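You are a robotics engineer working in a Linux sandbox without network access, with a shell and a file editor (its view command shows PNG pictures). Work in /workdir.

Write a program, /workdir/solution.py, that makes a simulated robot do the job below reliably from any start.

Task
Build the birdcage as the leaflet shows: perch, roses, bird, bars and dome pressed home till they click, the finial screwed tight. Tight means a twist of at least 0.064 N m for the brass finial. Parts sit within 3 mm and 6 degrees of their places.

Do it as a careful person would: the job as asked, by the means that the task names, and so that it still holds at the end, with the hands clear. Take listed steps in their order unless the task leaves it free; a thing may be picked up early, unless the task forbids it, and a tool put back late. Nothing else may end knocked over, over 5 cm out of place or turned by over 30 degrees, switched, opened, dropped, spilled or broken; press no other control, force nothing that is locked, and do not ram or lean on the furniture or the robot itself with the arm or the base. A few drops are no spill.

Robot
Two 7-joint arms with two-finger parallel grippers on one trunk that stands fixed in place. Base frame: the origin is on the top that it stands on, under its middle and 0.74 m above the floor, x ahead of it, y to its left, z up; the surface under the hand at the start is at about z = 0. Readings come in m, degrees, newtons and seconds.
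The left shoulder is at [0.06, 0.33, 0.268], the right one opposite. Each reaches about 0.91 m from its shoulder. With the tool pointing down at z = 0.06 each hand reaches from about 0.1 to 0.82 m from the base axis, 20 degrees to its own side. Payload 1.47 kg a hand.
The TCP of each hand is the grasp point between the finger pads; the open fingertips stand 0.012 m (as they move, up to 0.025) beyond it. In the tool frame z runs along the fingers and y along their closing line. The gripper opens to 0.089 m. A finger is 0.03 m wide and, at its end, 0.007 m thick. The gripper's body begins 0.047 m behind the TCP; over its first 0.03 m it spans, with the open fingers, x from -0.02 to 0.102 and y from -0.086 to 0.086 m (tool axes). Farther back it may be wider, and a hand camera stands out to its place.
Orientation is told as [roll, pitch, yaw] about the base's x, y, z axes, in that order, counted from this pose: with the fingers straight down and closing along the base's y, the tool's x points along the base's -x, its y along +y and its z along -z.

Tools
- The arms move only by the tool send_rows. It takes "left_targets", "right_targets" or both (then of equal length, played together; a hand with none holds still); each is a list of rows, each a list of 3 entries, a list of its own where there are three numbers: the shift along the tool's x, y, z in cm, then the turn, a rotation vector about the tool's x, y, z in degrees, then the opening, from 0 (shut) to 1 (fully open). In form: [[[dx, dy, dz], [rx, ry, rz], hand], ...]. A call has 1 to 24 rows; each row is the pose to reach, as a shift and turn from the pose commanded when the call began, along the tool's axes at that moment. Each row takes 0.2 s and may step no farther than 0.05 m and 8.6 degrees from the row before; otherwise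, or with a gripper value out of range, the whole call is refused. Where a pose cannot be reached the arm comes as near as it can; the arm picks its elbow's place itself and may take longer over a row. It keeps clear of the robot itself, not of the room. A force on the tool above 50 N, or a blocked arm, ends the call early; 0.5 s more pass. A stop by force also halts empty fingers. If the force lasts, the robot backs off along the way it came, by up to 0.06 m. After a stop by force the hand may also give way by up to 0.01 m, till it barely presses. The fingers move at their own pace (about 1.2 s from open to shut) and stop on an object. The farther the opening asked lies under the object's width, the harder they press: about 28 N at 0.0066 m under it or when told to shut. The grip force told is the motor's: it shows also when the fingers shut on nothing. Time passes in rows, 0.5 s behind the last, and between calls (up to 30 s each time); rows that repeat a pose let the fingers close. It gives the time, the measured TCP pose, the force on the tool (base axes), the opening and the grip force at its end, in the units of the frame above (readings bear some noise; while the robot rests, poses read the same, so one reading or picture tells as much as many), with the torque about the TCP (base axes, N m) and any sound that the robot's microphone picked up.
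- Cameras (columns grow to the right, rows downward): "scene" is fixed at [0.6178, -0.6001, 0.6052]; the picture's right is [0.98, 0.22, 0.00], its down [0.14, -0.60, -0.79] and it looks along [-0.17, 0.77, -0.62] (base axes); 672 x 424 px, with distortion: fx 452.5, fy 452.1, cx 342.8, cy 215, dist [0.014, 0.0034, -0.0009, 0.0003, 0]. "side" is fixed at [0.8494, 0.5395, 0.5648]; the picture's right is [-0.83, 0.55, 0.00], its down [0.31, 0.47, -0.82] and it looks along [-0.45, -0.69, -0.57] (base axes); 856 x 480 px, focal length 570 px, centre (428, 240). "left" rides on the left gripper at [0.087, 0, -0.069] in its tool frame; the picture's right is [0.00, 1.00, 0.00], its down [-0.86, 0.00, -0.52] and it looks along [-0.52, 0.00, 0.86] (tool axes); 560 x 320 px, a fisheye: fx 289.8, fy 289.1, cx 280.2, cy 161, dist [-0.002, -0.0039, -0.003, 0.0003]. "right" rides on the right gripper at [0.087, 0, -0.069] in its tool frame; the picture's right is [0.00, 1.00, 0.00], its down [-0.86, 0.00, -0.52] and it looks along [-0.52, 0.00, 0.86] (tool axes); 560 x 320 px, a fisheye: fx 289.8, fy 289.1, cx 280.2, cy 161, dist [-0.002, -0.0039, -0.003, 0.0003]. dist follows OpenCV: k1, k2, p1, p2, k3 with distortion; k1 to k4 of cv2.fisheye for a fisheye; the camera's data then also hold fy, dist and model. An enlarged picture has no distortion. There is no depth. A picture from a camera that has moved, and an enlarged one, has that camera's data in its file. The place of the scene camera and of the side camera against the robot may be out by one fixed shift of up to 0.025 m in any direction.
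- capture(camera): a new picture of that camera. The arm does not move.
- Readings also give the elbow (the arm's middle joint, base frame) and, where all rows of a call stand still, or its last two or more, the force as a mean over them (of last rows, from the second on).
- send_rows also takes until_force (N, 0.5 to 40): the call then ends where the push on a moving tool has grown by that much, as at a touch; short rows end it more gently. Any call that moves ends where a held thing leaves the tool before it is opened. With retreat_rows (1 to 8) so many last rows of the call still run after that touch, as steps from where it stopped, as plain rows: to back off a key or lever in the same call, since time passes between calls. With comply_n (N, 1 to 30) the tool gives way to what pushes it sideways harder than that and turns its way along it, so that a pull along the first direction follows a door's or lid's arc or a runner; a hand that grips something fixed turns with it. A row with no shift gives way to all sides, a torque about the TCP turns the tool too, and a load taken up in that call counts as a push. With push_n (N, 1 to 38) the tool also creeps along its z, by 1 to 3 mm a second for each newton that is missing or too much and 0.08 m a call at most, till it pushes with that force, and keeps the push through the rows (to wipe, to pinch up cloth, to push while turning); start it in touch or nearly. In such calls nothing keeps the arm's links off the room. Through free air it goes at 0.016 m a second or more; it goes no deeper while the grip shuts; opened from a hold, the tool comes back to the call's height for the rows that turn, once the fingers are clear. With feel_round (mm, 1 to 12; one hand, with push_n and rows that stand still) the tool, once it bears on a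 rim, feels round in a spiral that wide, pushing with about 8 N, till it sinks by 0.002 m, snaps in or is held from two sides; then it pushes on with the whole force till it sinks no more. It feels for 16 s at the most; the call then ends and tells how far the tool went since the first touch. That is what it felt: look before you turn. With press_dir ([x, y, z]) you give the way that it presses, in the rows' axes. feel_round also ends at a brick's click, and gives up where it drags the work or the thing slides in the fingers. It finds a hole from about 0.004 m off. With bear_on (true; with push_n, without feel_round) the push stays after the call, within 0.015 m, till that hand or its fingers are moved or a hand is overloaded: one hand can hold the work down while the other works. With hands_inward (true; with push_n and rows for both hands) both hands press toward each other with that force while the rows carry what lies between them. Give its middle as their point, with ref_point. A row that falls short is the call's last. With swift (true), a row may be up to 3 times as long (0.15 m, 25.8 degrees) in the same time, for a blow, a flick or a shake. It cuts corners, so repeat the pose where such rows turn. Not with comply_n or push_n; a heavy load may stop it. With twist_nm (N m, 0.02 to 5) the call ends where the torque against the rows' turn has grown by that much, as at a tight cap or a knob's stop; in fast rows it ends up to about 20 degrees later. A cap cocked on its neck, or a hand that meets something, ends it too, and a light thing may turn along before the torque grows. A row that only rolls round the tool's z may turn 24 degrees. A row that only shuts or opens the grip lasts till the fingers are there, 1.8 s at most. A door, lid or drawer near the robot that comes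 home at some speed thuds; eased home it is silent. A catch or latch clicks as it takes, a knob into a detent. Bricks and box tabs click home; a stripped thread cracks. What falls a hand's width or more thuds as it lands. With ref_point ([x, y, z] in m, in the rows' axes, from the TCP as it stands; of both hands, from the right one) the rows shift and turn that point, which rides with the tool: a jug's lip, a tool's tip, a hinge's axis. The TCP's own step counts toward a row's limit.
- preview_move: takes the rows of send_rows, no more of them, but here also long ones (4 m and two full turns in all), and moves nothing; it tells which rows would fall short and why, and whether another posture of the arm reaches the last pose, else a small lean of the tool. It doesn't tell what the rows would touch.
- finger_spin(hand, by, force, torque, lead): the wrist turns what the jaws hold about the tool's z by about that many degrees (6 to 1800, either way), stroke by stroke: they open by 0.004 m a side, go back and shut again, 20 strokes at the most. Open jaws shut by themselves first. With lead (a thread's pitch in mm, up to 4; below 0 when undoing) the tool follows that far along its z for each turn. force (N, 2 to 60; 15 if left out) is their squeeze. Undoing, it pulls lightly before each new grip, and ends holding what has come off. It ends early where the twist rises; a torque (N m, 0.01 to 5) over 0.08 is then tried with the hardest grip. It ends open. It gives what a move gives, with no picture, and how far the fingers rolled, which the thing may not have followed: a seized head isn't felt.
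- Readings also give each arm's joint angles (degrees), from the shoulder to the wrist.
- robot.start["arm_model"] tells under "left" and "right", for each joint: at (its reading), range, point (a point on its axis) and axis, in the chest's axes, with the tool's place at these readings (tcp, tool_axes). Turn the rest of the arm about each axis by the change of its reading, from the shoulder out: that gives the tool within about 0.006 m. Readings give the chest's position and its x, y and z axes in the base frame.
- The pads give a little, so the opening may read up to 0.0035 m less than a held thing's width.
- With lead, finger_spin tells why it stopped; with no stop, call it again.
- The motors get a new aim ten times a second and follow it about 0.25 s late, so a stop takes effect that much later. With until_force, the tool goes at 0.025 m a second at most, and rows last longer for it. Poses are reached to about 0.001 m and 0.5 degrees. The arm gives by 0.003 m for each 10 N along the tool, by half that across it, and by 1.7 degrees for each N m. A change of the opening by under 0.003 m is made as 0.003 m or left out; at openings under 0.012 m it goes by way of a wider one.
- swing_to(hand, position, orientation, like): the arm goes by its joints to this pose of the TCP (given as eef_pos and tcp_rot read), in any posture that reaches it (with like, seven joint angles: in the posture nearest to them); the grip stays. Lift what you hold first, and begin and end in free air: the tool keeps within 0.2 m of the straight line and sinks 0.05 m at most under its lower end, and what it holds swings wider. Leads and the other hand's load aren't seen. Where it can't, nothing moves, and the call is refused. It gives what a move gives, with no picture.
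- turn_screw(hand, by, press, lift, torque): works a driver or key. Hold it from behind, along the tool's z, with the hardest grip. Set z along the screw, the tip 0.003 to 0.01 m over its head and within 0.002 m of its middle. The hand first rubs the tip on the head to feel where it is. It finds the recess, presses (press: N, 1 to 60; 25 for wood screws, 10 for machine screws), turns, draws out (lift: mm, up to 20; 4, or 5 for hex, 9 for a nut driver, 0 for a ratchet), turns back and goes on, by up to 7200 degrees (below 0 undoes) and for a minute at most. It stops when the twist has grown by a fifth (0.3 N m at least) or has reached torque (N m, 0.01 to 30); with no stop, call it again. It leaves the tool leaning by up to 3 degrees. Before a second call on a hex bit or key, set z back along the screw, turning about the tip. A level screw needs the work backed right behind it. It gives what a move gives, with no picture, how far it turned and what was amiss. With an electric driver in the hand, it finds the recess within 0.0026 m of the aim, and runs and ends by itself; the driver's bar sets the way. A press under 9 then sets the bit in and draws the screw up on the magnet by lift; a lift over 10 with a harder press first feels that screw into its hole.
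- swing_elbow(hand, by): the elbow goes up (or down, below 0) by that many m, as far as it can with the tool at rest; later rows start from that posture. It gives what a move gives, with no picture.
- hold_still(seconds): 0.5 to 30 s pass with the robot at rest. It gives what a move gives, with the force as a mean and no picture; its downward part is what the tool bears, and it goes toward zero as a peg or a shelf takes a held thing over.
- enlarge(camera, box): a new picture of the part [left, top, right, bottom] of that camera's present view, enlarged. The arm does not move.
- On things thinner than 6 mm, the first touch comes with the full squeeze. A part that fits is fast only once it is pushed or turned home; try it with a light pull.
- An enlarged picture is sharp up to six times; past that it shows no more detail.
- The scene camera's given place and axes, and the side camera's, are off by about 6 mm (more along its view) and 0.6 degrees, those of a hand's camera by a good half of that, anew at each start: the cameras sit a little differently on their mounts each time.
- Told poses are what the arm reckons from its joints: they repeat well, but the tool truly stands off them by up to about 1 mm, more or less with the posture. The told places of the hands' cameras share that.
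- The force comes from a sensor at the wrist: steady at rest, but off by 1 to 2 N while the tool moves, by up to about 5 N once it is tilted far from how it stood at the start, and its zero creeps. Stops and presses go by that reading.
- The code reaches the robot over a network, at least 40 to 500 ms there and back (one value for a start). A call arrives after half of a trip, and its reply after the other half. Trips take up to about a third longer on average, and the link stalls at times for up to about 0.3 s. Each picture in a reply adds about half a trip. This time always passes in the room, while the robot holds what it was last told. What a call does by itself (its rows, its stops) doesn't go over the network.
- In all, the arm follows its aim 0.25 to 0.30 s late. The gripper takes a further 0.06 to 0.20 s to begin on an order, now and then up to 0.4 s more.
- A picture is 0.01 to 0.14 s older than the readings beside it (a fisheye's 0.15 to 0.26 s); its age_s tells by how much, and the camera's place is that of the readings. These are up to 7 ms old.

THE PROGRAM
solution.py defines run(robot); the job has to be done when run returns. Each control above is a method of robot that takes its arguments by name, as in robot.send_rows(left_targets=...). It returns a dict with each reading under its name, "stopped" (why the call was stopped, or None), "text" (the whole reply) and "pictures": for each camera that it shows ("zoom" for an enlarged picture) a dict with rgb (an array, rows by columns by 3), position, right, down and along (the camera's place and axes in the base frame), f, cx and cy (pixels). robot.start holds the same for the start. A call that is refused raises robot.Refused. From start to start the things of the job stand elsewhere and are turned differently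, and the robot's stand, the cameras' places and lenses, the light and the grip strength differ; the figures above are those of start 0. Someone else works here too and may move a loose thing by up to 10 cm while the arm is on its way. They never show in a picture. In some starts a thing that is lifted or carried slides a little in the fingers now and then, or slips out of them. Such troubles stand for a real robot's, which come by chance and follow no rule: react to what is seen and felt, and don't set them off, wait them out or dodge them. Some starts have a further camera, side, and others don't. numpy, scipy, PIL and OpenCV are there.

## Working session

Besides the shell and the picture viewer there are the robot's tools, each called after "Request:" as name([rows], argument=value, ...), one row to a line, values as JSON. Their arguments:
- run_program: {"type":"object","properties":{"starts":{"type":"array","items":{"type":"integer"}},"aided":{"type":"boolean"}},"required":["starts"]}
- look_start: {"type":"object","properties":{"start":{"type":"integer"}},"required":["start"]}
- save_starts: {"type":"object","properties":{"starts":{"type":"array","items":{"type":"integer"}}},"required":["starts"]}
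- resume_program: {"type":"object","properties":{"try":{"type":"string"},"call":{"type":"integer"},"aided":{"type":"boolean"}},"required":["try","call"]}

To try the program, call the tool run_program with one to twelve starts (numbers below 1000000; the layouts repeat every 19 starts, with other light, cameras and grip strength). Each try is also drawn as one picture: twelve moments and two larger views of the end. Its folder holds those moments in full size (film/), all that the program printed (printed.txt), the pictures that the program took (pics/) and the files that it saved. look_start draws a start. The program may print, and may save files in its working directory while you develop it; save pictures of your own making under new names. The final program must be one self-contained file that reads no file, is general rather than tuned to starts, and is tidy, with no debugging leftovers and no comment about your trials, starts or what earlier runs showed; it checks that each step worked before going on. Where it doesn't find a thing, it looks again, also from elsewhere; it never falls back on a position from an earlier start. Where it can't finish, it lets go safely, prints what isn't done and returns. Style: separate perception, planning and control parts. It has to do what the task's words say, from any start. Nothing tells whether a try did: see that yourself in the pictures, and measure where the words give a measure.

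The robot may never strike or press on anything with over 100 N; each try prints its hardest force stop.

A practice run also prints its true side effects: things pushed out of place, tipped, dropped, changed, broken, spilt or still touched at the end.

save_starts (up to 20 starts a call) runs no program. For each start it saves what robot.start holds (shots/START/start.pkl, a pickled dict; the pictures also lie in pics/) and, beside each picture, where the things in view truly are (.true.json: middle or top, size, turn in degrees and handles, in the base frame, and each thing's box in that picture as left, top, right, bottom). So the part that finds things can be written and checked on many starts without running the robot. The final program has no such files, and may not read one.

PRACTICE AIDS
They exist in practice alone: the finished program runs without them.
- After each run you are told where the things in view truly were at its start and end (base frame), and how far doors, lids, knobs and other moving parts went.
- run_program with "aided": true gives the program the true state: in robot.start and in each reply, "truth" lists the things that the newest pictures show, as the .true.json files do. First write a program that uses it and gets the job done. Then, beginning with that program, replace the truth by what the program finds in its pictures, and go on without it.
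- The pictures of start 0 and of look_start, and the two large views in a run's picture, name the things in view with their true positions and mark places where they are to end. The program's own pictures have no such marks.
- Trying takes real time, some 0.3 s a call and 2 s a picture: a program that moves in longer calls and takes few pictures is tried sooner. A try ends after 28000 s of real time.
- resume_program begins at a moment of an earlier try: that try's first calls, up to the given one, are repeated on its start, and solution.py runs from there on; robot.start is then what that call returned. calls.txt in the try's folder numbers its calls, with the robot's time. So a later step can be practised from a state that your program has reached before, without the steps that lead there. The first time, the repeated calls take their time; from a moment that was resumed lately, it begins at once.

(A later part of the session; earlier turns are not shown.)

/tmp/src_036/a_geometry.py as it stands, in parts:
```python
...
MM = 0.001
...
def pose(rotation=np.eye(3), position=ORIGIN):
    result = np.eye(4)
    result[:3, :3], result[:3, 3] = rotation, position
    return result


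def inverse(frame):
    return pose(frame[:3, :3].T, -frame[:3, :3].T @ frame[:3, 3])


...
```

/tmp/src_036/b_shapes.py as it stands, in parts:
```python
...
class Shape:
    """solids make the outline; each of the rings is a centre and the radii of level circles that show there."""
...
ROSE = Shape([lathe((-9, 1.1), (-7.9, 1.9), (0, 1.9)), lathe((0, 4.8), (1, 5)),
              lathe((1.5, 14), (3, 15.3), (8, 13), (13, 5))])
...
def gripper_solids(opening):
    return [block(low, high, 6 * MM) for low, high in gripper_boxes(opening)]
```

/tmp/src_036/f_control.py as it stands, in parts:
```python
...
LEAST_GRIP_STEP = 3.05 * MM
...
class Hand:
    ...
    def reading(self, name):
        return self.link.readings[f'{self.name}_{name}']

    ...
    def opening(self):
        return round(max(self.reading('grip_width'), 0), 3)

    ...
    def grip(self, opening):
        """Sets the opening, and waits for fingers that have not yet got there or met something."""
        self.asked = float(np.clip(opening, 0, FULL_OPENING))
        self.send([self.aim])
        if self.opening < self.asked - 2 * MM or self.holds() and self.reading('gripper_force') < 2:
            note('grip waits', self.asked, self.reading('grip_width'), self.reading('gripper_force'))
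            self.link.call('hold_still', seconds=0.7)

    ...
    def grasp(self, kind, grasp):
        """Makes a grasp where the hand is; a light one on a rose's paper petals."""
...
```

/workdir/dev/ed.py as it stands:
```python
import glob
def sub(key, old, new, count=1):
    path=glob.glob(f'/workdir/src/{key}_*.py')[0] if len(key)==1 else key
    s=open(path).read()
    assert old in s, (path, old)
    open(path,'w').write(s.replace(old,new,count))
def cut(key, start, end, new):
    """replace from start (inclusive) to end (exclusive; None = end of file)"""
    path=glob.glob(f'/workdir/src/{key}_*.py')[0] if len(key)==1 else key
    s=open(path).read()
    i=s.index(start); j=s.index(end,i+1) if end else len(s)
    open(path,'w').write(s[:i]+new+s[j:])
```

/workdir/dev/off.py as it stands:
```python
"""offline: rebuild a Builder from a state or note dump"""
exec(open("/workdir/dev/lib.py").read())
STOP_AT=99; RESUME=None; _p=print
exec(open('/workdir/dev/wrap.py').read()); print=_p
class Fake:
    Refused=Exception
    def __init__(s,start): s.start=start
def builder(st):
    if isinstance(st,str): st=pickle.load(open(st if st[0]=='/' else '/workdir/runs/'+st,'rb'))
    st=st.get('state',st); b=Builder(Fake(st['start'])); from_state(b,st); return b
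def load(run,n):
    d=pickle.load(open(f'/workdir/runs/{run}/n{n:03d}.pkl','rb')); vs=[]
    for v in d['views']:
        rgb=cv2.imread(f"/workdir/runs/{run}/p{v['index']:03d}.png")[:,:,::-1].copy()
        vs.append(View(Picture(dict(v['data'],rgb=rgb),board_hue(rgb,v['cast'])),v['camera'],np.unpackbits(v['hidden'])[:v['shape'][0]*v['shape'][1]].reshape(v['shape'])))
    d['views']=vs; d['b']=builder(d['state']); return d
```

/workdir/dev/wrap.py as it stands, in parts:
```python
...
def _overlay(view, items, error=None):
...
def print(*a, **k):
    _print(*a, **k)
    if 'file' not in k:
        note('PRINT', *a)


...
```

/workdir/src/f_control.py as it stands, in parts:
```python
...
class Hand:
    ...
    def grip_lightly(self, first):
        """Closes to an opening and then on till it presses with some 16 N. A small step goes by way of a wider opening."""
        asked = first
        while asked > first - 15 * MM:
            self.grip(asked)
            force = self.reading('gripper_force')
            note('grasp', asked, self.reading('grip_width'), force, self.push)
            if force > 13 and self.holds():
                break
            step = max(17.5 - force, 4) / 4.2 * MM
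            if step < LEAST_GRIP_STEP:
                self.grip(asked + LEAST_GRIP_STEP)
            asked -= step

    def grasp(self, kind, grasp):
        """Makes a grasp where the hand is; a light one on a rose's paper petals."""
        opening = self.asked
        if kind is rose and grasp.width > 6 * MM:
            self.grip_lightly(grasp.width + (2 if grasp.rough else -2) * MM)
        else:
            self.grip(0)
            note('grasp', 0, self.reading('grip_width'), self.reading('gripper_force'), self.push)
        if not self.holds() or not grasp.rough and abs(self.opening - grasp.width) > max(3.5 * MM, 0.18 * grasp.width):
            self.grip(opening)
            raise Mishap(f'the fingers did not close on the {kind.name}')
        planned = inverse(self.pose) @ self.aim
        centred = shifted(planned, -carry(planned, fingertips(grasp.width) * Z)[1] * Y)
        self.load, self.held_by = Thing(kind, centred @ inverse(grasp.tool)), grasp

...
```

```bash
cd /workdir; ls runs/036_start136/state_0[23]*; sed -n 350,366p runs/036_start136/calls.txt; cat > dev/t56.py <<'E'
exec(open("/workdir/dev/off.py").read())
d=load('036_start136',31); b=d['b']; g,t=b.hands
print(g.pose,t.pose,g.load.place,d['place'],sep='\n')
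print(inverse(t.pose)@g.pose, inverse(t.pose)@g.pose@d['place'], g.opening,t.opening,g.reading('ft_force'),t.reading('ft_force'))
v=d['views'][0]
im=_overlay(v,[(ROSE,d['place']),(Shape([s/MM for s in gripper_solids(g.opening)[:8]]),np.eye(4))]); cv2.imwrite('/workdir/v/a.png',im)
E
python3 dev/t56.py
```

```text
runs/036_start136/state_0225.pkl
runs/036_start136/state_0263.pkl
runs/036_start136/state_0297.pkl
350 733.3 s send_rows
351 736.9 s swing_to
352 738.0 s send_rows
353 741.3 s swing_to
354 742.5 s hold_still
355 742.7 s enlarge
356 743.8 s send_rows
357 746.5 s send_rows
358 748.2 s send_rows
359 750.5 s send_rows
360 752.1 s send_rows
361 753.3 s send_rows
362 754.6 s send_rows
363 756.3 s send_rows
364 758.4 s send_rows
365 759.6 s send_rows
366 762.7 s swing_to
[[ 0.4493  0.8934 -0.0009  0.4601]
 [-0.0039  0.0009 -1.      0.0287]
 [-0.8934  0.4493  0.0039  0.17  ]
 [ 0.      0.      0.      1.    ]]
[[ 0.4462 -0.8949 -0.0025  0.46  ]
 [ 0.0039 -0.0008  1.     -0.0681]
 [-0.8949 -0.4462  0.0031  0.1702]
 [ 0.      0.      0.      1.    ]]
[[ 1.      0.0016  0.0009 -0.0002]
 [-0.0016  1.      0.0003  0.    ]
 [-0.0009 -0.0003  1.      0.0278]
 [ 0.      0.      0.      1.    ]]
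[[ 1.      0.0016  0.0009  0.0011]
 [-0.0016  1.      0.0003 -0.0003]
 [-0.0009 -0.0003  1.      0.0278]
 [ 0.      0.      0.      1.    ]]
[[ 1.     -0.0035 -0.0078  0.0006]
 [-0.0035 -1.     -0.0001 -0.0001]
 [-0.0078  0.0001 -1.      0.0968]
 [ 0.      0.      0.      1.    ]] [[ 1.     -0.0019 -0.0069  0.0014]
 [-0.0019 -1.     -0.0004  0.0002]
 [-0.0069  0.0004 -1.      0.069 ]
 [ 0.      0.      0.      1.    ]] 0.004 0.044 [0.3, 0.5, 0.5] [0.3, -0.4, 0.5]
```

View /workdir/v/a.png

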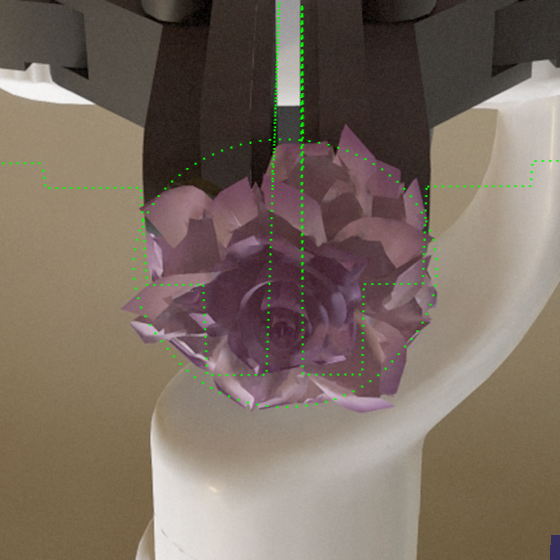

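```bash
cd /workdir; cat > dev/x1.py <<'E'
STEPS=[0.0297]
def run(robot):
    def show(tag,r):
        print(tag,r.get('time_s'),r.get('stopped'),[l for l in r['text'].splitlines() if l.startswith('heard')],
              'R',r['right_grip_width'],r['right_gripper_force'],r['right_ft_force'],'L',r['left_grip_width'],r['left_gripper_force'],r['left_ft_force'])
    show('start',robot.start)
    for w in STEPS:
        show(w,robot.send_rows(right_targets=[[[0,0,0],[0,0,0],w/0.0888]]))
    for k in range(2): show('hold',robot.hold_still(seconds=0.5))
E
cp dev/x1.py solution.py
```

```text
(no output)
```

Request:
resume_program(try="036_start136", call=358)

```text
start 136: the program ran to its end; ended at 753 s after 3 calls; force stops 0; side effects: bc rose broken; bc rose is still touched; picture: runs/037_start136/film.png
truly, at the start (base frame, m): green cage ring middle [0.475, -0.205, 0.024], turned 90.0 degrees; turned perch middle [0.475, -0.08, 0.019], turned -11.0 degrees; china bluebird middle [0.293, 0.053, 0.021], turned 93.0 degrees; mauve paper rose middle [0.549, 0.083, 0.022], turned 100.0 degrees; mauve paper rose middle [0.298, 0.171, 0.022], turned -153.0 degrees; cage bar middle [0.345, -0.125, 0.076], turned 90.0 degrees; cage bar middle [0.345, -0.17, 0.076], turned 90.0 degrees; cage bar middle [0.345, -0.215, 0.076], turned 90.0 degrees; cage bar middle [0.345, -0.26, 0.076], turned 90.0 degrees; cage bar middle [0.345, 0.125, 0.076], turned 90.0 degrees; cage bar middle [0.345, 0.17, 0.076], turned 90.0 degrees; cage bar middle [0.345, 0.215, 0.076], turned 90.0 degrees; cage bar middle [0.345, 0.26, 0.076], turned 90.0 degrees; wire dome middle [0.46, 0.205, 0.05], turned 90.0 degrees; brass finial middle [0.513, 0.354, 0.014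], turned -92.0 degrees; green cage plinth middle [0.38, 0.0, 0.02], turned 90.0 degrees
truly, at the end (base frame, m): green cage ring middle [0.475, -0.205, 0.024], turned 90.0 degrees; turned perch middle [0.38, 0.0, 0.043], turned 158.0 degrees; china bluebird middle [0.293, 0.052, 0.021], turned 93.0 degrees; mauve paper rose middle [0.4, -0.021, 0.03], turned 144.0 degrees; mauve paper rose middle [0.46, -0.002, 0.168], turned -2.0 degrees; cage bar middle [0.345, -0.125, 0.076], turned 90.0 degrees; cage bar middle [0.345, -0.17, 0.076], turned 90.0 degrees; cage bar middle [0.345, -0.215, 0.076], turned 90.0 degrees; cage bar middle [0.345, -0.26, 0.076], turned 90.0 degrees; cage bar middle [0.345, 0.125, 0.076], turned 90.0 degrees; cage bar middle [0.345, 0.17, 0.076], turned 90.0 degrees; cage bar middle [0.345, 0.215, 0.076], turned 90.0 degrees; cage bar middle [0.345, 0.26, 0.076], turned 90.0 degrees; wire dome middle [0.46, 0.205, 0.05], turned 90.0 degrees; brass finial middle [0.513, 0.354, 0.014], turned -92.0 degrees; pink project board middle [0.43, 0.0, 0.014], turned 90.0 degrees
start 748.2 None [] R 0.044 0.1 [0.1, -0.3, 0.6] L 0.004 25.9 [0.3, 0.5, 0.5]
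0.0297 750.5 stopped in row 1 (right hand): the held thing left the tool; the commanded pose is now the measured one ['heard: crack'] R 0.028 19.2 [-0.1, -0.4, 0.6] L 0.0036 25.5 [0.5, 0.6, 0.4]
hold 751.6 None [] R 0.0284 19.5 [-0.2, -0.3, 0.6] L 0.0036 25.0 [0.5, 0.6, 0.5]
hold 752.8 None [] R 0.0284 19.5 [-0.1, -0.3, 0.5] L 0.0036 25.7 [0.6, 0.6, 0.4]
```

```bash
cd /workdir; sed -i 's/^STEPS=.*/STEPS=[0.0405,0.037,0.0335,0.030,0.0265]/' dev/x1.py; cp dev/x1.py solution.py
```

```text
(no output)
```

Request:
resume_program(try="036_start136", call=358)

```text
start 136: the program ran to its end; ended at 758 s after 7 calls; force stops 0; side effects: bc rose is still touched; picture: runs/038_start136/film.png
truly, at the start (base frame, m): green cage ring middle [0.475, -0.205, 0.024], turned 90.0 degrees; turned perch middle [0.475, -0.08, 0.019], turned -11.0 degrees; china bluebird middle [0.293, 0.053, 0.021], turned 93.0 degrees; mauve paper rose middle [0.549, 0.083, 0.022], turned 100.0 degrees; mauve paper rose middle [0.298, 0.171, 0.022], turned -153.0 degrees; cage bar middle [0.345, -0.125, 0.076], turned 90.0 degrees; cage bar middle [0.345, -0.17, 0.076], turned 90.0 degrees; cage bar middle [0.345, -0.215, 0.076], turned 90.0 degrees; cage bar middle [0.345, -0.26, 0.076], turned 90.0 degrees; cage bar middle [0.345, 0.125, 0.076], turned 90.0 degrees; cage bar middle [0.345, 0.17, 0.076], turned 90.0 degrees; cage bar middle [0.345, 0.215, 0.076], turned 90.0 degrees; cage bar middle [0.345, 0.26, 0.076], turned 90.0 degrees; wire dome middle [0.46, 0.205, 0.05], turned 90.0 degrees; brass finial middle [0.513, 0.354, 0.014], turned -92.0 degrees; green cage plinth middle [0.38, 0.0, 0.02], turned 90.0 degrees
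truly, at the end (base frame, m): green cage ring middle [0.475, -0.205, 0.024], turned 90.0 degrees; turned perch middle [0.38, 0.0, 0.043], turned 158.0 degrees; china bluebird middle [0.293, 0.052, 0.021], turned 93.0 degrees; mauve paper rose middle [0.4, -0.021, 0.03], turned 144.0 degrees; mauve paper rose middle [0.46, -0.002, 0.168], turned -1.0 degrees; cage bar middle [0.345, -0.125, 0.076], turned 90.0 degrees; cage bar middle [0.345, -0.17, 0.076], turned 90.0 degrees; cage bar middle [0.345, -0.215, 0.076], turned 90.0 degrees; cage bar middle [0.345, -0.26, 0.076], turned 90.0 degrees; cage bar middle [0.345, 0.125, 0.076], turned 90.0 degrees; cage bar middle [0.345, 0.17, 0.076], turned 90.0 degrees; cage bar middle [0.345, 0.215, 0.076], turned 90.0 degrees; cage bar middle [0.345, 0.26, 0.076], turned 90.0 degrees; wire dome middle [0.46, 0.205, 0.05], turned 90.0 degrees; brass finial middle [0.513, 0.354, 0.014], turned -92.0 degrees; pink project board middle [0.43, 0.0, 0.014], turned 90.0 degrees
start 748.2 None [] R 0.044 0.1 [0.1, -0.3, 0.6] L 0.004 25.9 [0.3, 0.5, 0.5]
0.0405 749.6 None [] R 0.0408 0.0 [0.1, -0.1, 0.5] L 0.004 25.7 [0.2, 0.4, 0.5]
0.037 751.0 None [] R 0.0368 0.1 [0.1, -0.2, 0.5] L 0.004 25.8 [0.3, 0.4, 0.4]
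0.0335 752.5 None [] R 0.034 0.0 [0.1, -0.1, 0.5] L 0.004 25.9 [0.2, 0.6, 0.5]
0.03 753.9 None [] R 0.0308 1.8 [0.5, -0.3, 0.9] L 0.004 24.9 [0.1, 0.7, 0.1]
0.0265 755.6 None [] R 0.0308 15.2 [0.2, -0.4, 0.8] L 0.004 25.4 [0.2, 0.7, 0.1]
hold 756.7 None [] R 0.0308 14.4 [0.2, -0.3, 0.7] L 0.004 25.9 [0.3, 0.7, 0.2]
hold 757.9 None [] R 0.0308 14.4 [0.2, -0.3, 0.8] L 0.004 25.7 [0.2, 0.8, 0.0]
```

```bash
cd /workdir; cat > dev/x1.py <<'E'
def run(robot):
    def go(w):
        r=robot.send_rows(right_targets=[[[0,0,0],[0,0,0],w/0.0888]])
        return f"{r['right_grip_width']*1000:.1f}/{r['right_gripper_force']:.0f}"+('S' if r['stopped'] else '')+('C' if 'crack' in r['text'] else '')
    robot.hold_still(seconds=0.7)
    for steps in ([0.0405,0.037,0.0335,0.030],[0.034,0.0297],[0.0297]):
        out=[]
        for k in range(25):
            out.append([go(w) for w in steps][-1]); go(0.044)
        print(steps,*out)
E
cp dev/x1.py solution.py
```

```text
(no output)
```

Request:
resume_program(try="036_start136", call=358)

```text
start 136: the program ran to its end; ended at 1079 s after 251 calls; force stops 0; side effects: bc rose broken; bc rose is still touched; picture: runs/039_start136/film.png
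truly, at the start (base frame, m): green cage ring middle [0.475, -0.205, 0.024], turned 90.0 degrees; turned perch middle [0.475, -0.08, 0.019], turned -11.0 degrees; china bluebird middle [0.293, 0.053, 0.021], turned 93.0 degrees; mauve paper rose middle [0.549, 0.083, 0.022], turned 100.0 degrees; mauve paper rose middle [0.298, 0.171, 0.022], turned -153.0 degrees; cage bar middle [0.345, -0.125, 0.076], turned 90.0 degrees; cage bar middle [0.345, -0.17, 0.076], turned 90.0 degrees; cage bar middle [0.345, -0.215, 0.076], turned 90.0 degrees; cage bar middle [0.345, -0.26, 0.076], turned 90.0 degrees; cage bar middle [0.345, 0.125, 0.076], turned 90.0 degrees; cage bar middle [0.345, 0.17, 0.076], turned 90.0 degrees; cage bar middle [0.345, 0.215, 0.076], turned 90.0 degrees; cage bar middle [0.345, 0.26, 0.076], turned 90.0 degrees; wire dome middle [0.46, 0.205, 0.05], turned 90.0 degrees; brass finial middle [0.513, 0.354, 0.014], turned -92.0 degrees; green cage plinth middle [0.38, 0.0, 0.02], turned 90.0 degrees
truly, at the end (base frame, m): green cage ring middle [0.475, -0.205, 0.024], turned 90.0 degrees; turned perch middle [0.38, 0.0, 0.043], turned 158.0 degrees; china bluebird middle [0.293, 0.052, 0.021], turned 93.0 degrees; mauve paper rose middle [0.4, -0.021, 0.03], turned 144.0 degrees; mauve paper rose middle [0.46, -0.002, 0.168], turned -1.0 degrees; cage bar middle [0.345, -0.125, 0.076], turned 90.0 degrees; cage bar middle [0.345, -0.17, 0.076], turned 90.0 degrees; cage bar middle [0.345, -0.215, 0.076], turned 90.0 degrees; cage bar middle [0.345, -0.26, 0.076], turned 90.0 degrees; cage bar middle [0.345, 0.125, 0.076], turned 90.0 degrees; cage bar middle [0.345, 0.17, 0.076], turned 90.0 degrees; cage bar middle [0.345, 0.215,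 0.076], turned 90.0 degrees; cage bar middle [0.345, 0.26, 0.076], turned 90.0 degrees; wire dome middle [0.46, 0.205, 0.05], turned 90.0 degrees; brass finial middle [0.513, 0.354, 0.014], turned -92.0 degrees; pink project board middle [0.43, 0.0, 0.014], turned 90.0 degrees
[0.0405, 0.037, 0.0335, 0.03] 30.8/3 30.8/3 30.8/2 30.8/2 31.2/3 30.8/3 30.8/3 30.8/3 30.8/2 30.8/2 30.8/3 30.8/3 30.8/3 30.8/3 30.8/3 30.8/3 30.8/2 30.8/3 30.8/3 30.8/3 30.8/2 30.8/3 30.8/4 30.8/3 30.8/3
[0.034, 0.0297] 31.2/3 30.8/3 30.8/4 30.8/3 30.8/7 31.2/1SC 30.0/0 30.0/0 30.0/0 30.0/0 30.0/0 30.0/0 30.0/0 30.0/0 30.0/0 30.0/0 30.0/0 30.0/0 30.0/0 30.0/0 30.0/0 30.0/0 30.0/0 30.0/0 30.0/0
[0.0297] 30.0/0 30.0/0 30.0/0 30.0/0 30.0/0 30.0/0 30.0/0 30.0/0 30.0/0 30.0/0 30.0/0 30.0/0 30.0/0 30.0/0 30.0/0 30.0/0 30.0/0 30.0/0 30.0/0 30.0/0 30.0/0 30.0/0 30.0/0 30.0/0 30.0/0
```

```bash
cd /workdir; cat > dev/x1.py <<'E'
def run(robot):
    T=[robot.hold_still(seconds=0.7)['time_s']]; W=[30.8]
    def go(w):
        r=robot.send_rows(right_targets=[[[0,0,0],[0,0,0],w/88.8]]); dt=r['time_s']-T[0]; T[0]=r['time_s']
        if 'crack' in r['text']: W[0]=29.0
        return f"{r['right_gripper_force']:.0f}"+('S' if r['stopped'] else '')+('CRACK' if 'crack' in r['text'] else '')+(f'({dt:.1f}s)' if dt>1.95 else '')
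    for above,under in ((13,4),(3,4),(1,2.1),(1,3),(13,3),(13,2),(2,1.1),(13,1.1)):
        out=[]
        for k in range(30):
            go(W[0]+13); 
            if above<13: go(W[0]+7); go(W[0]+above)
            out.append(go(W[0]-under))
        print((above,under),*out)
E
cp dev/x1.py solution.py
```

```text
(no output)
```

Request:
resume_program(try="036_start136", call=358)

```text
start 136: the program ran to its end; ended at 1670 s after 721 calls; force stops 0; side effects: bc rose is still touched; picture: runs/040_start136/film.png
truly, at the start (base frame, m): green cage ring middle [0.475, -0.205, 0.024], turned 90.0 degrees; turned perch middle [0.475, -0.08, 0.019], turned -11.0 degrees; china bluebird middle [0.293, 0.053, 0.021], turned 93.0 degrees; mauve paper rose middle [0.549, 0.083, 0.022], turned 100.0 degrees; mauve paper rose middle [0.298, 0.171, 0.022], turned -153.0 degrees; cage bar middle [0.345, -0.125, 0.076], turned 90.0 degrees; cage bar middle [0.345, -0.17, 0.076], turned 90.0 degrees; cage bar middle [0.345, -0.215, 0.076], turned 90.0 degrees; cage bar middle [0.345, -0.26, 0.076], turned 90.0 degrees; cage bar middle [0.345, 0.125, 0.076], turned 90.0 degrees; cage bar middle [0.345, 0.17, 0.076], turned 90.0 degrees; cage bar middle [0.345, 0.215, 0.076], turned 90.0 degrees; cage bar middle [0.345, 0.26, 0.076], turned 90.0 degrees; wire dome middle [0.46, 0.205, 0.05], turned 90.0 degrees; brass finial middle [0.513, 0.354, 0.014], turned -92.0 degrees; green cage plinth middle [0.38, 0.0, 0.02], turned 90.0 degrees
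truly, at the end (base frame, m): green cage ring middle [0.475, -0.205, 0.024], turned 90.0 degrees; turned perch middle [0.38, 0.0, 0.043], turned 158.0 degrees; china bluebird middle [0.293, 0.052, 0.021], turned 93.0 degrees; mauve paper rose middle [0.4, -0.021, 0.03], turned 144.0 degrees; mauve paper rose middle [0.46, -0.002, 0.168], turned -1.0 degrees; cage bar middle [0.345, -0.125, 0.076], turned 90.0 degrees; cage bar middle [0.345, -0.17, 0.076], turned 90.0 degrees; cage bar middle [0.345, -0.215, 0.076], turned 90.0 degrees; cage bar middle [0.345, -0.26, 0.076], turned 90.0 degrees; cage bar middle [0.345, 0.125, 0.076], turned 90.0 degrees; cage bar middle [0.345, 0.17, 0.076], turned 90.0 degrees; cage bar middle [0.345, 0.215, 0.076], turned 90.0 degrees; cage bar middle [0.345, 0.26, 0.076], turned 90.0 degrees; wire dome middle [0.46, 0.205, 0.05], turned 90.0 degrees; brass finial middle [0.513, 0.354, 0.014], turned -92.0 degrees; pink project board middle [0.43, 0.0, 0.014], turned 90.0 degrees
(13, 4) 15 16 15 15 16 15 15 15 15 16 15 16 15 15 15 14(2.0s) 16 16 16 16 15 16 16 15 16 15 15 16 16 15
(3, 4) 16 16 15 14 16 15 15 14 14 15 15 15 15 15 15 14 14 14 16 15 15 15 15 15 14 14 16 15 16 15
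(1, 2.1) 7 8 7 8 7 8 7 7 7 7 6 7 7 7 7 7 7 7 7 7 7 7 7 7 7 7 7 7 7 7
(1, 3) 10 12 10 10 12 10 10 12 10 10 10 9 9 12 9 10 12 10 10 11 10 10 11 12 9 11 10 10 10 10
(13, 3) 10 10 10 10 10 10 9 10 10 10 10 10 10 10 10 10 10 10 10 10 10 10 10 10 10 10 10 10 10 10
(13, 2) 7 8 7 8 7 7 7 6 7 8 7 7 7 7 7 7 7 7 8 7 7 7 7 7 7 7 7 7 7 7
(2, 1.1) 2 3 3 3 3 3 3 1 2 2 3 3 3 2 3 2 2 3 1 2 2 2 1 2 2 2 3 1 2 3
(13, 1.1) 3 1 2 2 2 2 2 3 3 1 3 3 1 2 3 0 2 3 1 2 2 0 2 3 0 2 2 1 2 3
```

```bash
cd /workdir; sed -i 's/for above,under in .*/for above,under in [(13,u\/10) for u in (19,18,17,16,15,14,13,12,11,10,9,8)]:/; s/range(30)/range(20)/' dev/x1.py; cp dev/x1.py solution.py
```

```text
(no output)
```

Request:
resume_program(try="036_start136", call=358)

```text
start 136: the program ran to its end; ended at 1407 s after 481 calls; force stops 0; side effects: bc rose is still touched; picture: runs/041_start136/film.png
truly, at the start (base frame, m): green cage ring middle [0.475, -0.205, 0.024], turned 90.0 degrees; turned perch middle [0.475, -0.08, 0.019], turned -11.0 degrees; china bluebird middle [0.293, 0.053, 0.021], turned 93.0 degrees; mauve paper rose middle [0.549, 0.083, 0.022], turned 100.0 degrees; mauve paper rose middle [0.298, 0.171, 0.022], turned -153.0 degrees; cage bar middle [0.345, -0.125, 0.076], turned 90.0 degrees; cage bar middle [0.345, -0.17, 0.076], turned 90.0 degrees; cage bar middle [0.345, -0.215, 0.076], turned 90.0 degrees; cage bar middle [0.345, -0.26, 0.076], turned 90.0 degrees; cage bar middle [0.345, 0.125, 0.076], turned 90.0 degrees; cage bar middle [0.345, 0.17, 0.076], turned 90.0 degrees; cage bar middle [0.345, 0.215, 0.076], turned 90.0 degrees; cage bar middle [0.345, 0.26, 0.076], turned 90.0 degrees; wire dome middle [0.46, 0.205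, 0.05], turned 90.0 degrees; brass finial middle [0.513, 0.354, 0.014], turned -92.0 degrees; green cage plinth middle [0.38, 0.0, 0.02], turned 90.0 degrees
truly, at the end (base frame, m): green cage ring middle [0.475, -0.205, 0.024], turned 90.0 degrees; turned perch middle [0.38, 0.0, 0.043], turned 158.0 degrees; china bluebird middle [0.293, 0.052, 0.021], turned 93.0 degrees; mauve paper rose middle [0.4, -0.021, 0.03], turned 144.0 degrees; mauve paper rose middle [0.46, -0.002, 0.168], turned -1.0 degrees; cage bar middle [0.345, -0.125, 0.076], turned 90.0 degrees; cage bar middle [0.345, -0.17, 0.076], turned 90.0 degrees; cage bar middle [0.345, -0.215, 0.076], turned 90.0 degrees; cage bar middle [0.345, -0.26, 0.076], turned 90.0 degrees; cage bar middle [0.345, 0.125, 0.076], turned 90.0 degrees; cage bar middle [0.345, 0.17, 0.076], turned 90.0 degrees; cage bar middle [0.345, 0.215, 0.076], turned 90.0 degrees; cage bar middle [0.345, 0.26, 0.076], turned 90.0 degrees; wire dome middle [0.46, 0.205, 0.05], turned 90.0 degrees; brass finial middle [0.513, 0.354, 0.014], turned -92.0 degrees; pink project board middle [0.43, 0.0, 0.014], turned 90.0 degrees
(13, 1.9) 7 8 7 7 7 7 7 7 8 7 7 7 8 7 8 7 7 7 7 7
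(13, 1.8) 7 8 7 7 7 6 7 7 8 7 6 7 7 7 7 7 7 7 7 7
(13, 1.7) 7 7 7 7 8 7 8 7 7 7 7 7 7 7 7 7 8 7 8 8
(13, 1.6) 7 8 7 7 7 7 7 7 7 7 8 6 7 8 7 7 8 7 8 7
(13, 1.5) 7 7 7 7 7 7 7 5(2.0s) 9 4 7 7 5(2.1s) 11 7 11 6 5 6(2.0s) 11
(13, 1.4) 4 6(2.1s) 6 6 6(2.1s) 6(2.0s) 6 6(2.0s) 6 5 9 4 6(2.1s) 6(2.2s) 6(2.0s) 6(2.0s) 6 5 5(2.1s) 6
(13, 1.3) 3 3(2.1s) 4(2.0s) 3(2.1s) 9 4 3 3(2.1s) 3(2.0s) 3 4(2.0s) 3 10 3 11 4(2.0s) 3(2.0s) 3(2.0s) 3(2.0s) 3
(13, 1.2) 3 10 4 3 4(2.4s) 3(2.0s) 3 4(2.1s) 3 4 3 3 3 4 3 3 4 10 4(2.1s) 3
(13, 1.1) 3 2 3 2 3 3 3 3 3 3 3 3 3 3 2 3 3 2 3 3
(13, 1.0) 2 3 3 3 3 2 3 3 3 3 2 2 2 2 3 3 3 3 2 3
(13, 0.9) 3 3 2 3 3 2 2 3 3 3 2 3 3 2 2 3 3 3 3 3
(13, 0.8) 0 2 2 1 2 3 1 2 3 1 2 3 1 2 2 1 2 2 3 1
```

```bash
cd /workdir; cat > dev/t57.py <<'E'
import glob,collections
first=[];
for log in sorted(glob.glob('/workdir/runs/03[0-6]_*/log.txt')):
    seq=None
    for l in open(log):
        w=l.split()
        if len(w)>6 and w[3]=='grasp' and float(w[4])>0:
            if w[4]=='0.0297': seq=[]; first.append(seq)
            if seq is not None: seq.append((round(float(w[4])*1e3,1),round(float(w[5])*1e3,1),float(w[6])))
        elif len(w)>3 and w[3] in('route','PRINT','gauge'): seq=None
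c=collections.defaultdict(list)
for s in first: c[round(s[0][1]/.4)*.4].append(s)
for k in sorted(c): print(f'{k:.1f}',len(c[k]),' '.join(f"[{s[0][2]:.0f}"+(f">{s[1][0]}:{s[1][1]}/{s[1][2]:.0f}]" if len(s)>1 else ']') for s in c[k][:14]))
E
python3 dev/t57.py
```

```text
28.0 1 [18>28.8:29.2/0]
29.2 2 [0>25.6:28.8/8] [2>26.0:29.1/9]
29.6 7 [0>25.1:29.1/13] [0>24.9:28.8/10] [0>25.0:28.8/13] [0>25.1:28.4/12] [0>25.0:28.8/9] [0>25.1:28.8/13] [0>25.5:28.8/11]
30.0 12 [0>25.3:28.9/13] [0>25.4:29.1/12] [0>25.4:24.8/0] [1>25.5:29.5/10] [1>25.7:30.0/11] [0>25.6:29.6/7] [0>25.5:28.8/8] [1>25.8:29.6/10] [1>25.8:29.5/14] [0>25.6:28.4/6] [1>25.7:29.7/10] [1>25.7:29.6/13]
30.4 7 [1>25.8:30.0/12] [2>25.8:30.0/10] [1>25.8:29.9/12] [1>25.8:30.0/13] [2>25.8:26.0/0] [1>25.8:30.0/13] [2>25.9:30.0/13]
30.8 21 [3>26.2:30.4/14] [2>26.2:30.4/13] [2>26.3:30.3/10] [2>26.2:30.4/9] [3>26.3:30.9/10] [2>26.1:30.4/13] [8] [3>26.3:30.4/11] [3>26.6:30.9/9] [10>27.9:31.3/6] [2>26.1:30.4/11] [1>25.8:30.0/15] [2>26.1:30.3/11] [2>26.0:30.3/13]
31.2 19 [4>26.5:30.8/14] [4>26.6:30.7/12] [7>26.6:31.2/15] [4>26.6:30.8/14] [3>26.6:31.0/14] [3>26.6:30.8/14] [4>26.6:29.7/11] [3>26.5:30.7/14] [2>26.6:31.2/9] [4>26.6:31.3/14] [2>26.6:30.7/9] [3>26.6:30.9/9] [10] [3>26.3:30.8/9]
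31.6 11 [5>26.6:31.7/15] [5>26.6:31.2/14] [7] [5>26.6:31.3/12] [7] [5>26.7:31.2/12] [5>26.7:31.6/17] [4>26.5:31.3/15] [3>26.3:31.2/14] [7>27.1:31.2/15] [4>26.5:31.2/16]
32.0 9 [5>26.6:32.0/14] [6>26.6:31.5/18] [4>26.6:31.6/12] [4>26.6:31.6/11] [7] [7>27.3:32.0/15] [6>26.8:32.1/12] [4>26.6:31.8/12] [8>27.3:31.7/12]
32.4 15 [6] [9] [6] [6>26.6:32.1/15] [5>26.6:32.0/14] [6>26.6:32.0/15] [4>26.6:32.0/12] [7] [8] [4>26.6:31.9/12] [4>26.6:31.9/11] [8] [4>26.5:32.0/15] [5>26.8:32.0/12]
32.8 10 [10] [8] [7] [7] [12] [10] [7] [8>26.6:32.3/15] [8>27.4:32.3/12] [10>27.9:32.8/15]
33.2 10 [6] [8] [7] [6>26.6:32.9/15] [8] [6>27.1:32.8/15] [8>27.3:32.8/13] [11>28.2:33.2/15] [10>28.0:33.3/15] [10>27.8:32.8/15]
34.0 1 [0]
```

```bash
cd /workdir; PYTHONPATH=dev python3 - <<'E'
from ed import *
sub('f','''        """Closes to an opening and then on till it presses with some 16 N. A small step goes by way of a wider opening."""
''','''        """Closes to an opening and then on till it presses with some 16 N.

        Fingers that barely touch a thing hunt and may overshoot, so a small step is made from clear of it.
        """
''')
sub('f',"                self.grip(asked + LEAST_GRIP_STEP)","                self.grip(max(self.opening + 2 * MM, asked + LEAST_GRIP_STEP))")
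sub('f',"(2 if grasp.rough else -2) * MM","(2 if grasp.rough else -4.7) * MM")
E
W=130 ./B 036_start135 | grep -v "^[0-9]* sight\|^[0-9]* gauge bar 0.[789]" | awk '$1>60' | grep -B7 -A2 "PRINT" | head -130
```

```text
64 inspect perch True 0.6939 [ 0.5319 -0.1134 0.0196] [-0.5131 -0.8559 -0.0645] [005]
67 reach touched 5.325 [0.5 0.2 0.1]
67 PRINT The right hand met something on its way in.
67 way out right [ 9.69 -8.84 43.04]
72 inspect perch True 0.7108 [ 0.5309 -0.1133 0.0195] [-0.4911 -0.8701 -0.0415] [006]
--
662 grasp 0 0.012 28.5 [-0.1 -0.4 -0.2]
686 peck [0. 0. 0.] 6.935 [ 0.1 0.1 -0.2] [-0.36 0.43 3.07]
706 inspect bar True 0.6986 [ 0.3461 -0.1248 0.0752] [-0.0036 -0.0016 1. ] [056]
706 pick right 1 True [ 0.3459 -0.1249 0.1362] [ 0.0036 0.0016 -1. ] 0.024
710 inspect bar True 0.6986 [ 0.3457 -0.1247 0.0758] [-0.0037 -0.0029 1. ] [057]
714 grasp 0 0.012 27.4 [0.1 0.1 0. ]
723 swing_to stopped (right hand): the held thing left the tool; the commanded pose is now the measured one []
723 PRINT The bar slipped out of the fingers.
756 survey [058]
760 inspect bar True 0.6653 [0.4416 0.0623 0.0171] [-0.6027 0.798 -0.0023] [059]
--
828 peck [ 0.3 -0.5196 0. ] -0.7392 [-0.3 -0.4 0.7] [ 0.5 0.68 10.74]
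831 peck [1.3 0. 0. ] -0.6392 [0. 0.1 0.5] [ 2.05 1.99 10.64]
834 peck [-1.3 0. 0. ] -0.5392 [-0.4 -0.2 0.7] [-0.5 1.93 10.54]
837 peck [0.65 1.13 0. ] -0.3392 [-0.2 0. 0.7] [ 1.6 3.08 10.34]
840 peck [-0.65 -1.13 0. ] -0.5392 [-0.3 0.1 0.9] [-0.06 1.23 10.54]
843 peck [-0.65 1.13 0. ] -0.2392 [-0.4 0.1 0.6] [ 0.14 3.43 10.24]
846 peck [ 0.65 -1.13 0. ] -0.3392 [0. 0. 0.4] [ 1.8 1.43 10.34]
848 PRINT The bar did not find its seat.
880 survey [064]
886 swing_to stopped (right hand): the held thing left the tool; the commanded pose is now the measured one []
886 PRINT The bar slipped out of the fingers.
919 survey [065]
924 inspect bar True 0.8325 [0.4652 0.014 0.0287] [-0.941 -0.2254 0.2524] [066]
924 pick left 15 False [0.4846 0.0184 0.0454] [-0.2482 -0.0473 -0.9675] 0.018
929 inspect bar True 0.8325 [0.4632 0.0133 0.0288] [-0.9417 -0.2192 0.2553] [067]
933 grasp 0 0.006 27.1 [-0.1 0.1 -0.2]
935 PRINT The left hand has no way to its aim.
935 way out left [ 22.39 -38.78 4.48]
970 survey [068]
978 handover 0.326314 [-0.61 -0.09 0.18 -0.61 1.96 -2.55] [069]
980 reach touched 9.657 [ 0.1 -0.8 -0.1]
980 PRINT The right hand met something on its way in.
980 way out left [-38.78 -22.39 4.48]
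981 way out right [ 2.23 -32.63 30.91]
990 handover 0.4834194 [ 0.18 -0.11 -0.69 0.35 1.31 0.2 ] [070]
992 reach touched 10.9 [ 0.3 -0.9 -0.3]
992 PRINT The right hand met something on its way in.
992 way out left [44.78 0. 4.48]
1005 swing_to stopped (left hand): the held thing left the tool; the commanded pose is now the measured one ['heard: th
1005 PRINT The bar slipped out of the fingers.
1038 survey [071]
1043 inspect bar True 0.5609 [0.3684 0.4453 0.0073] [-0.1137 0.9932 -0.0269] [072]
--
1258 grasp 0 0.0239 28.5 [ 0.9 0.1 -0.3]
1269 grasp 0 0.0237 27.7 [0.8 0.1 0.2]
1280 grasp 0 0.0239 27.8 [ 0.4 -0.1 0.1]
1291 grasp 0 0.0237 27.8 [0.7 0. 0.2]
1302 grasp 0 0.0239 27.7 [0. 0.2 0.2]
1306 send_rows stopped in row 15 (left hand): the torque grew by the amount asked; the commanded pose is now the measur
1312 grasp 0 0.0237 28.1 [ 0.5 -0.2 0.1]
1322 PRINT The birdcage is built.
1322 PRINT built 15 time 2166 cpu 166 MB 399
```

```bash
cd /workdir; for r in 137 140 136; do echo == $r; W=130 ./B 036_start$r | grep -A60 "inspect ring" | grep "gauge\|sight\|peck\|PRINT\|way out\|inspect ring\|inspect dome" | grep -v finial | awk '$2=="peck"{n++; if(n>3&&n<13) next} $2!="peck"{n=0} {print}' | head -42; done; grep -h "gauge dome" runs/036*/log.txt | awk '{printf "%s ",substr($6,1,4)}'
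```

```text
== 137
731 inspect ring True 0.4806 [ 0.4757 -0.2043 0.0238] [-0.0017 -0.0029 1. ] [055]
735 inspect ring True 0.4806 [ 0.476 -0.2051 0.0229] [0.0067 0.0046 1. ] [056]
742 gauge ring 0.715243 [ 0.9646 0.6348 -0.3128 0.2497 -0.2319 -0.6785] [0. 0. 0. 0. 0. 0.] [057]
744 PRINT The ring slipped out of the fingers.
782 inspect ring True 0.4754 [ 0.4746 -0.2053 0.0238] [-0.0009 -0.0019 1. ] [059]
786 inspect ring True 0.4754 [ 0.4752 -0.2063 0.0229] [0.0063 0.0068 1. ] [060]
793 gauge ring 0.7064624 [ 0.8182 0.6056 -0.1203 0.4119 -0.2886 -0.4644] [0. 0. 0. 0. 0. 0.] [061]
800 sight 0.76737124 [ 0.09 0.58 -1.18 -0.02 -0.03 0.49] [062]
802 peck [0. 0. 0.] 6.829 [ 0. -0.1 0. ] [-0.11 -0.15 3.08]
818 inspect dome True 0.6711 [0.4595 0.2036 0.0511] [0.005 0.0092 0.9999] [063]
822 inspect dome True 0.6711 [0.4595 0.2035 0.051 ] [0.0058 0.0114 0.9999] [064]
829 gauge dome 0.6938411 [-0.3584 -0.0883 0.6531 0.0302 0.0293 -0.1111] [0. 0. 0. 0. 0. 0.] [065]
836 sight 0.79934037 [-0.88 -2.37 0.79 -0.02 0.01 -0.16] [066]
838 peck [0. 0. 0.] -1.2 [-0.2 0.2 1.1] [ 0.43 -0.37 8.2 ]
841 peck [0. 0. 0.] -1.1 [-0.5 0.2 1.1] [ 0.73 -0.17 8.1 ]
844 peck [0.6 0. 0. ] -1.2 [-0.2 0.3 1. ] [ 1.03 -0.76 8.2 ]
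874 peck [-0.65 1.13 0. ] -0.8 [0. 0.3 1.2] [0.03 0.25 7.8 ]
877 peck [ 0.65 -1.13 0. ] -0.8 [-0.2 0. 1. ] [ 1.29 -1.41 7.8 ]
879 PRINT The dome did not find its seat.
881 gauge dome 0.73284507 [ 0.12 0.09 5.22 0.16 -0.14 -0.36] [0. 0. 0. 0. 0. 0.] [067]
887 sight 0.8126145 [ 0.2246 -0.7254 0.4087 -0.0343 0.0191 0.2862] [068]
889 peck [0. 0. 0.] 4.523 [-0.2 0.5 3.8] [ 0.35 -0.1 2.48]
891 gauge dome 0.6837303 [-0.0273 0.0737 0.1806 -0.3092 0.0381 0.1717] [0. 0. 0. 0. 0. 0.] [069]
941 sight 0.64041746 [ 0.5759 -0.0708 0.018 -0.1384 -0.1141 -0.2162] [073]
945 peck [0. 0. 0.] 2.63 [-0.3 0.2 1.3] [ 0.29 -0.19 6.37]
1042 PRINT The birdcage is built.
1042 PRINT built 15 time 1652 cpu 97 MB 391
== 140
830 inspect ring True 0.4553 [ 0.475 -0.204 0.0241] [0.001 0.0012 1. ] [060]
834 inspect ring True 0.4553 [ 0.4757 -0.2042 0.0239] [0.0014 0.0013 1. ] [061]
841 gauge ring 0.7261387 [ 0.5047 0.5845 0.4717 -0.1073 -0.3267 0.1127] [0. 0. 0. 0. 0. 0.] [062]
848 sight 0.75051594 [-0.64 0.34 -1.01 -0.08 0.1 0.01] [063]
850 peck [0. 0. 0.] 6.065 [-0.1 0.4 0.1] [0.09 0.32 4.05]
866 inspect dome True 0.5256 [0.4608 0.205 0.0514] [-0.0112 -0.0001 0.9999] [064]
870 inspect dome True 0.5256 [0.461 0.2051 0.0525] [ 0.0009 -0.0001 1. ] [065]
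877 gauge dome 0.6948629 [-0.25 -0.01 1.71 -0.02 0.46 -0.12] [0. 0. 0. 0. 0. 0.] [066]
884 sight 0.8918858 [ 1.0016 -0.7018 0.9563 0.0543 0.0095 0.8932] [067]
886 peck [0. 0. 0.] 2.365 [-0.2 -0.1 1.7] [ 0.28 -0.9 4.63]
889 peck [0. 0. 0.] 2.165 [0. 0.5 1.4] [-0.12 -0.5 4.83]
892 peck [0.6 0. 0. ] 2.265 [-0.3 -0.2 1.6] [ 0.68 -0.1 4.73]
922 peck [-0.65 1.13 0. ] 2.265 [-0.2 0.7 1.4] [-0.03 -0.09 4.73]
925 peck [ 0.65 -1.13 0. ] 2.165 [-0.5 0.2 0.5] [ 0.97 -1.89 4.83]
927 PRINT The dome did not find its seat.
929 gauge dome 0.66540307 [ 0.14 -0. 1.71 0.06 -0.85 -9.33] [0. 0. 0. 0. 0. 0.] [068]
935 sight 0.9202922 [ 0.8266 -0.6906 0.2001 -0.024 -0.0016 -0.2034] [069]
937 peck [0. 0. 0.] 4.28 [-0.2 0.8 4.2] [0.52 0.31 2.72]
939 gauge dome 0.67885464 [-0.6279 -0.0555 0.7085 0.2349 -0.0039 -0.198 ] [0. 0. 0. 0. 0. 0.] [070]
989 sight 0.6281376 [-0.65 0.39 0.11 -0.06 -0.07 1.28] [074]
995 peck [0. 0. 0.] 5.539 [ 0. -0.3 2.1] [ 0.14 -0.34 3.46]
1093 PRINT The birdcage is built.
1093 PRINT built 15 time 1977 cpu 102 MB 392
== 136
1103 inspect ring True 0.4624 [ 0.4749 -0.2043 0.0242] [0.0002 0.0006 1. ] [081]
1107 inspect ring True 0.4624 [ 0.4757 -0.2043 0.0239] [ 0.0011 -0.0001 1. ] [082]
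1114 gauge ring 0.7314946 [ 0.9246 0.6368 0.4868 -0.1215 -0.303 -0.5924] [0. 0. 0. 0. 0. 0.] [083]
1122 sight 0.7461673 [ 0.35 -0.87 -1.01 -0.04 0.02 1.61] [084]
1124 peck [0. 0. 0.] -1.238 [-0.2 -0.4 0.4] [ 0.49 0.31 11.11]
1127 peck [0. 0. 0.] -1.138 [0. 0. 0.9] [ 0.48 0.69 11.2 ]
1130 peck [0.6 0. 0. ] -1.338 [-0.1 -0.2 0.9] [ 1.13 0.27 11.3 ]
1160 peck [-0.65 1.13 0. ] 0.762 [-0.7 -0.4 0.4] [0.15 1.26 9.29]
1163 peck [ 0.65 -1.13 0. ] -1.038 [-0.2 -0.2 0.6] [ 1.4 -0.84 11.45]
1165 PRINT The ring did not find its seat.
1167 gauge ring 0.7294247 [-0.56 0.7 -0.1 -0.89 -1.12 -1.66] [0. 0. 0. 0. 0. 0.] [085]
1173 sight 0.75531745 [ 0.831 -0.2592 0.0419 0.0014 -0.018 0.9746] [086]
1175 peck [0. 0. 0.] 6.247 [0.5 0.1 0. ] [0.3 0.27 3.74]
1191 inspect dome True 0.6237 [0.4587 0.2045 0.0531] [-0.0012 -0.0011 1. ] [087]
1195 inspect dome True 0.6237 [0.4593 0.2046 0.0515] [0.0072 0.0087 0.9999] [088]
1202 gauge dome 0.6656579 [-0.0439 0.0725 0.6061 -0.0747 0.1587 -0.1517] [0. 0. 0. 0. 0. 0.] [089]
1203 PRINT The dome slipped out of the fingers.
1241 inspect dome True 0.5341 [0.3751 0.0029 0.1738] [-0.002 -0.0006 1. ] [091]
1245 inspect dome True 0.5341 [0.3767 0.0028 0.1713] [-0.0052 -0.0028 1. ] [092]
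1252 gauge dome 0.6941753 [ 0.1728 0.2393 0.7196 -0.3406 0.146 0.1448] [0. 0. 0. 0. 0. 0.] [093]
1258 sight 0.8430418 [-1.33 1.38 0.21 -0.04 0.03 -3.78] [094]
1260 peck [0. 0. 0.] 5.493 [0.1 0.2 2.8] [-0.1 0.21 1.51]
1262 gauge dome 0.62205267 [ 0.0769 -0.2138 -0.0849 0.3 0.0491 -0.0849] [0. 0. 0. 0. 0. 0.] [095]
1291 PRINT The left hand met something on its way in.
1291 way out left [-0.08 0.08 45. ]
1324 sight 0.6319258 [ 0.23 1.04 0.31 0.13 -0.07 0.13] [101]
1330 peck [0. 0. 0.] 3.187 [-1.6 1.4 5.9] [ 0.54 -0.13 5.81]
0.71 0.59 0.65 0.63 0.68 0.70 0.66 0.69 0.62 0.69 0.73 0.68 0.72 0.67 0.67 0.72 0.69 0.66 0.67 0.68 0.69 0.65 0.62 0.68 0.62 0.67 0.68 
```

```bash
cd /workdir; for r in 143 144 142; do echo == $r; W=150 ./B 036_start$r | grep -B6 -A3 "PRINT" | grep -v "PRINT built" | head -32; done; W=150 ./B 036_start136 1280 1300
```

```text
== 143
55 survey [003]
59 inspect perch True 0.7572 [0.5528 0.0179 0.0202] [-0.2079 0.9781 -0.0031] [004]
59 pick left 35 False [0.5568 0.0042 0.0425] [ 0.0083 -0.2659 -0.964 ] 0.03
63 inspect perch True 0.7572 [0.5533 0.0178 0.0193] [-0.1843 0.9813 -0.0548] [005]
67 grasp 0 0.0175 27.6 [-0.6 -0.6 -0.1]
75 handover 0.18206918 [ 0.19 -4.62 7.96 0.84 -1.1 -0.97] [006]
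75 PRINT The perch is not to be made out in the fingers.
114 survey [007]
119 inspect perch True 0.7446 [0.5151 0.2963 0.0209] [-0.6044 0.7875 -0.1201] [008]
119 pick left 5 False [0.5265 0.2828 0.0422] [ 0.0413 -0.1196 -0.992 ] 0.03
--
956 grasp 0 0.024 27.6 [ 0.9 -0.1 0. ]
967 grasp 0 0.0233 28.2 [0.5 0. 0.3]
978 grasp 0 0.024 27.9 [ 0.8 -0.5 0.2]
989 grasp 0 0.0233 28 [1.2 0. 0.3]
993 send_rows stopped in row 16 (left hand): the torque grew by the amount asked; the commanded pose is now the measured one []
999 grasp 0 0.024 27.9 [-0.7 -0.5 0.3]
1017 PRINT The birdcage is built.
== 144
274 tamped True [-0.0529 0.2581 0.6432]
279 inspect bird True 0.644 [0.5403 0.1887 0.0236] [ 0.9338 -0.0174 -0.3573] [021]
279 pick left True False [0.5445 0.1927 0.0354] [ 0. 0. -1.] 0.061
283 inspect bird True 0.644 [0.5411 0.1891 0.0235] [ 0.9389 -0.0165 -0.3438] [022]
287 grasp 0 0.0476 25.7 [ 0.7 -0.3 3.1]
288 send_rows stopped in row 4 (left hand): the held thing left the tool; the commanded pose is now the measured one []
288 PRINT The left hand was stopped: stopped in row 4 (left hand): the held thing left the tool; the commanded pose is now the measured one.
289 PRINT The bird slipped out of the fingers.
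321 survey [023]
326 inspect bird True 0.6567 [0.5432 0.1931 0.0236] [ 0.909 0.2174 -0.3557] [024]
326 pick left 62 False [0.5263 0.1772 0.0513] [-0.4123 0.3435 -0.8438] 0.0158
--
971 grasp 0 0.024 28.3 [0.6 0.1 0.2]
982 grasp 0 0.0232 27.8 [0.8 0. 0.4]
993 grasp 0 0.024 27.7 [ 0.9 -0.2 0.4]
1004 grasp 0 0.0232 28.2 [0.9 0.2 0.6]
1008 send_rows stopped in row 16 (left hand): the torque grew by the amount asked; the commanded pose is now the measured one []
1014 grasp 0 0.024 27.9 [-0.1 0. 0.3]
1025 PRINT The birdcage is built.
== 142
820 peck [0. 0. 0.] 4.904 [0.5 0.6 2.9] [ 0.52 -0.46 2.1 ]
822 gauge dome 0.6288224 [ 0.1645 -0.0613 0.6189 -0.0243 0.1172 0.2367] [0. 0. 0. 0. 0. 0.] [064]
845 inspect finial True 0.6546 [0.2631 0.3022 0.0137] [ 0.0001 -0.0007 1. ] [065]
845 pick right 1 True [0.2631 0.3022 0.0291] [-0.0001 0.0007 -1. ] 0.036
849 inspect finial True 0.6546 [0.2632 0.302 0.0139] [ 0.0009 -0.0006 1. ] [066]
851 reach touched 7.229 [-0.4 0.1 0.1]
851 PRINT The right hand met something on its way in.
851 way out right [ 0.09 0.06 45. ]
856 inspect finial True 0.6576 [0.2632 0.3021 0.0139] [ 0.0007 -0.0012 1. ] [067]
856 pick right 1 True [0.2632 0.3021 0.0294] [-0.0007 0.0012 -1. ] 0.036
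--
936 grasp 0 0.0236 27.8 [0.1 0.3 0.2]
947 grasp 0 0.0236 28.1 [ 0.4 0.8 -0.1]
958 grasp 0 0.0236 27.8 [-0.1 0.5 -0.1]
969 grasp 0 0.0236 27.8 [-0.2 0.9 0.2]
973 send_rows stopped in row 15 (right hand): the torque grew by the amount asked; the commanded pose is now the measured one []
979 grasp 0 0.0236 28.2 [0.1 0.3 0.2]
991 PRINT The birdcage is built.
1284 inspect finial True 0.6132 [0.5127 0.3539 0.0138] [-0.0029 -0.0001 1. ] [096]
1284 pick left 0 True [0.5126 0.3539 0.0292] [ 0.0029 0.0001 -1. ] 0.036
1288 inspect finial True 0.6132 [0.5127 0.3538 0.0137] [-0.0021 -0.0004 1. ] [097]
1291 reach touched 6.144 [-0.3 0.1 1.3]
1291 PRINT The left hand met something on its way in.
1291 way out left [-0.08 0.08 45. ]
1296 inspect finial True 0.6374 [0.5126 0.3536 0.0135] [-0.0022 -0.0004 1. ] [098]
1296 pick left 0 True [0.5125 0.3536 0.0289] [ 0.0022 0.0004 -1. ] 0.036
1300 inspect finial True 0.6374 [0.5127 0.3537 0.0135] [-0.0014 0.0011 1. ] [099]
```

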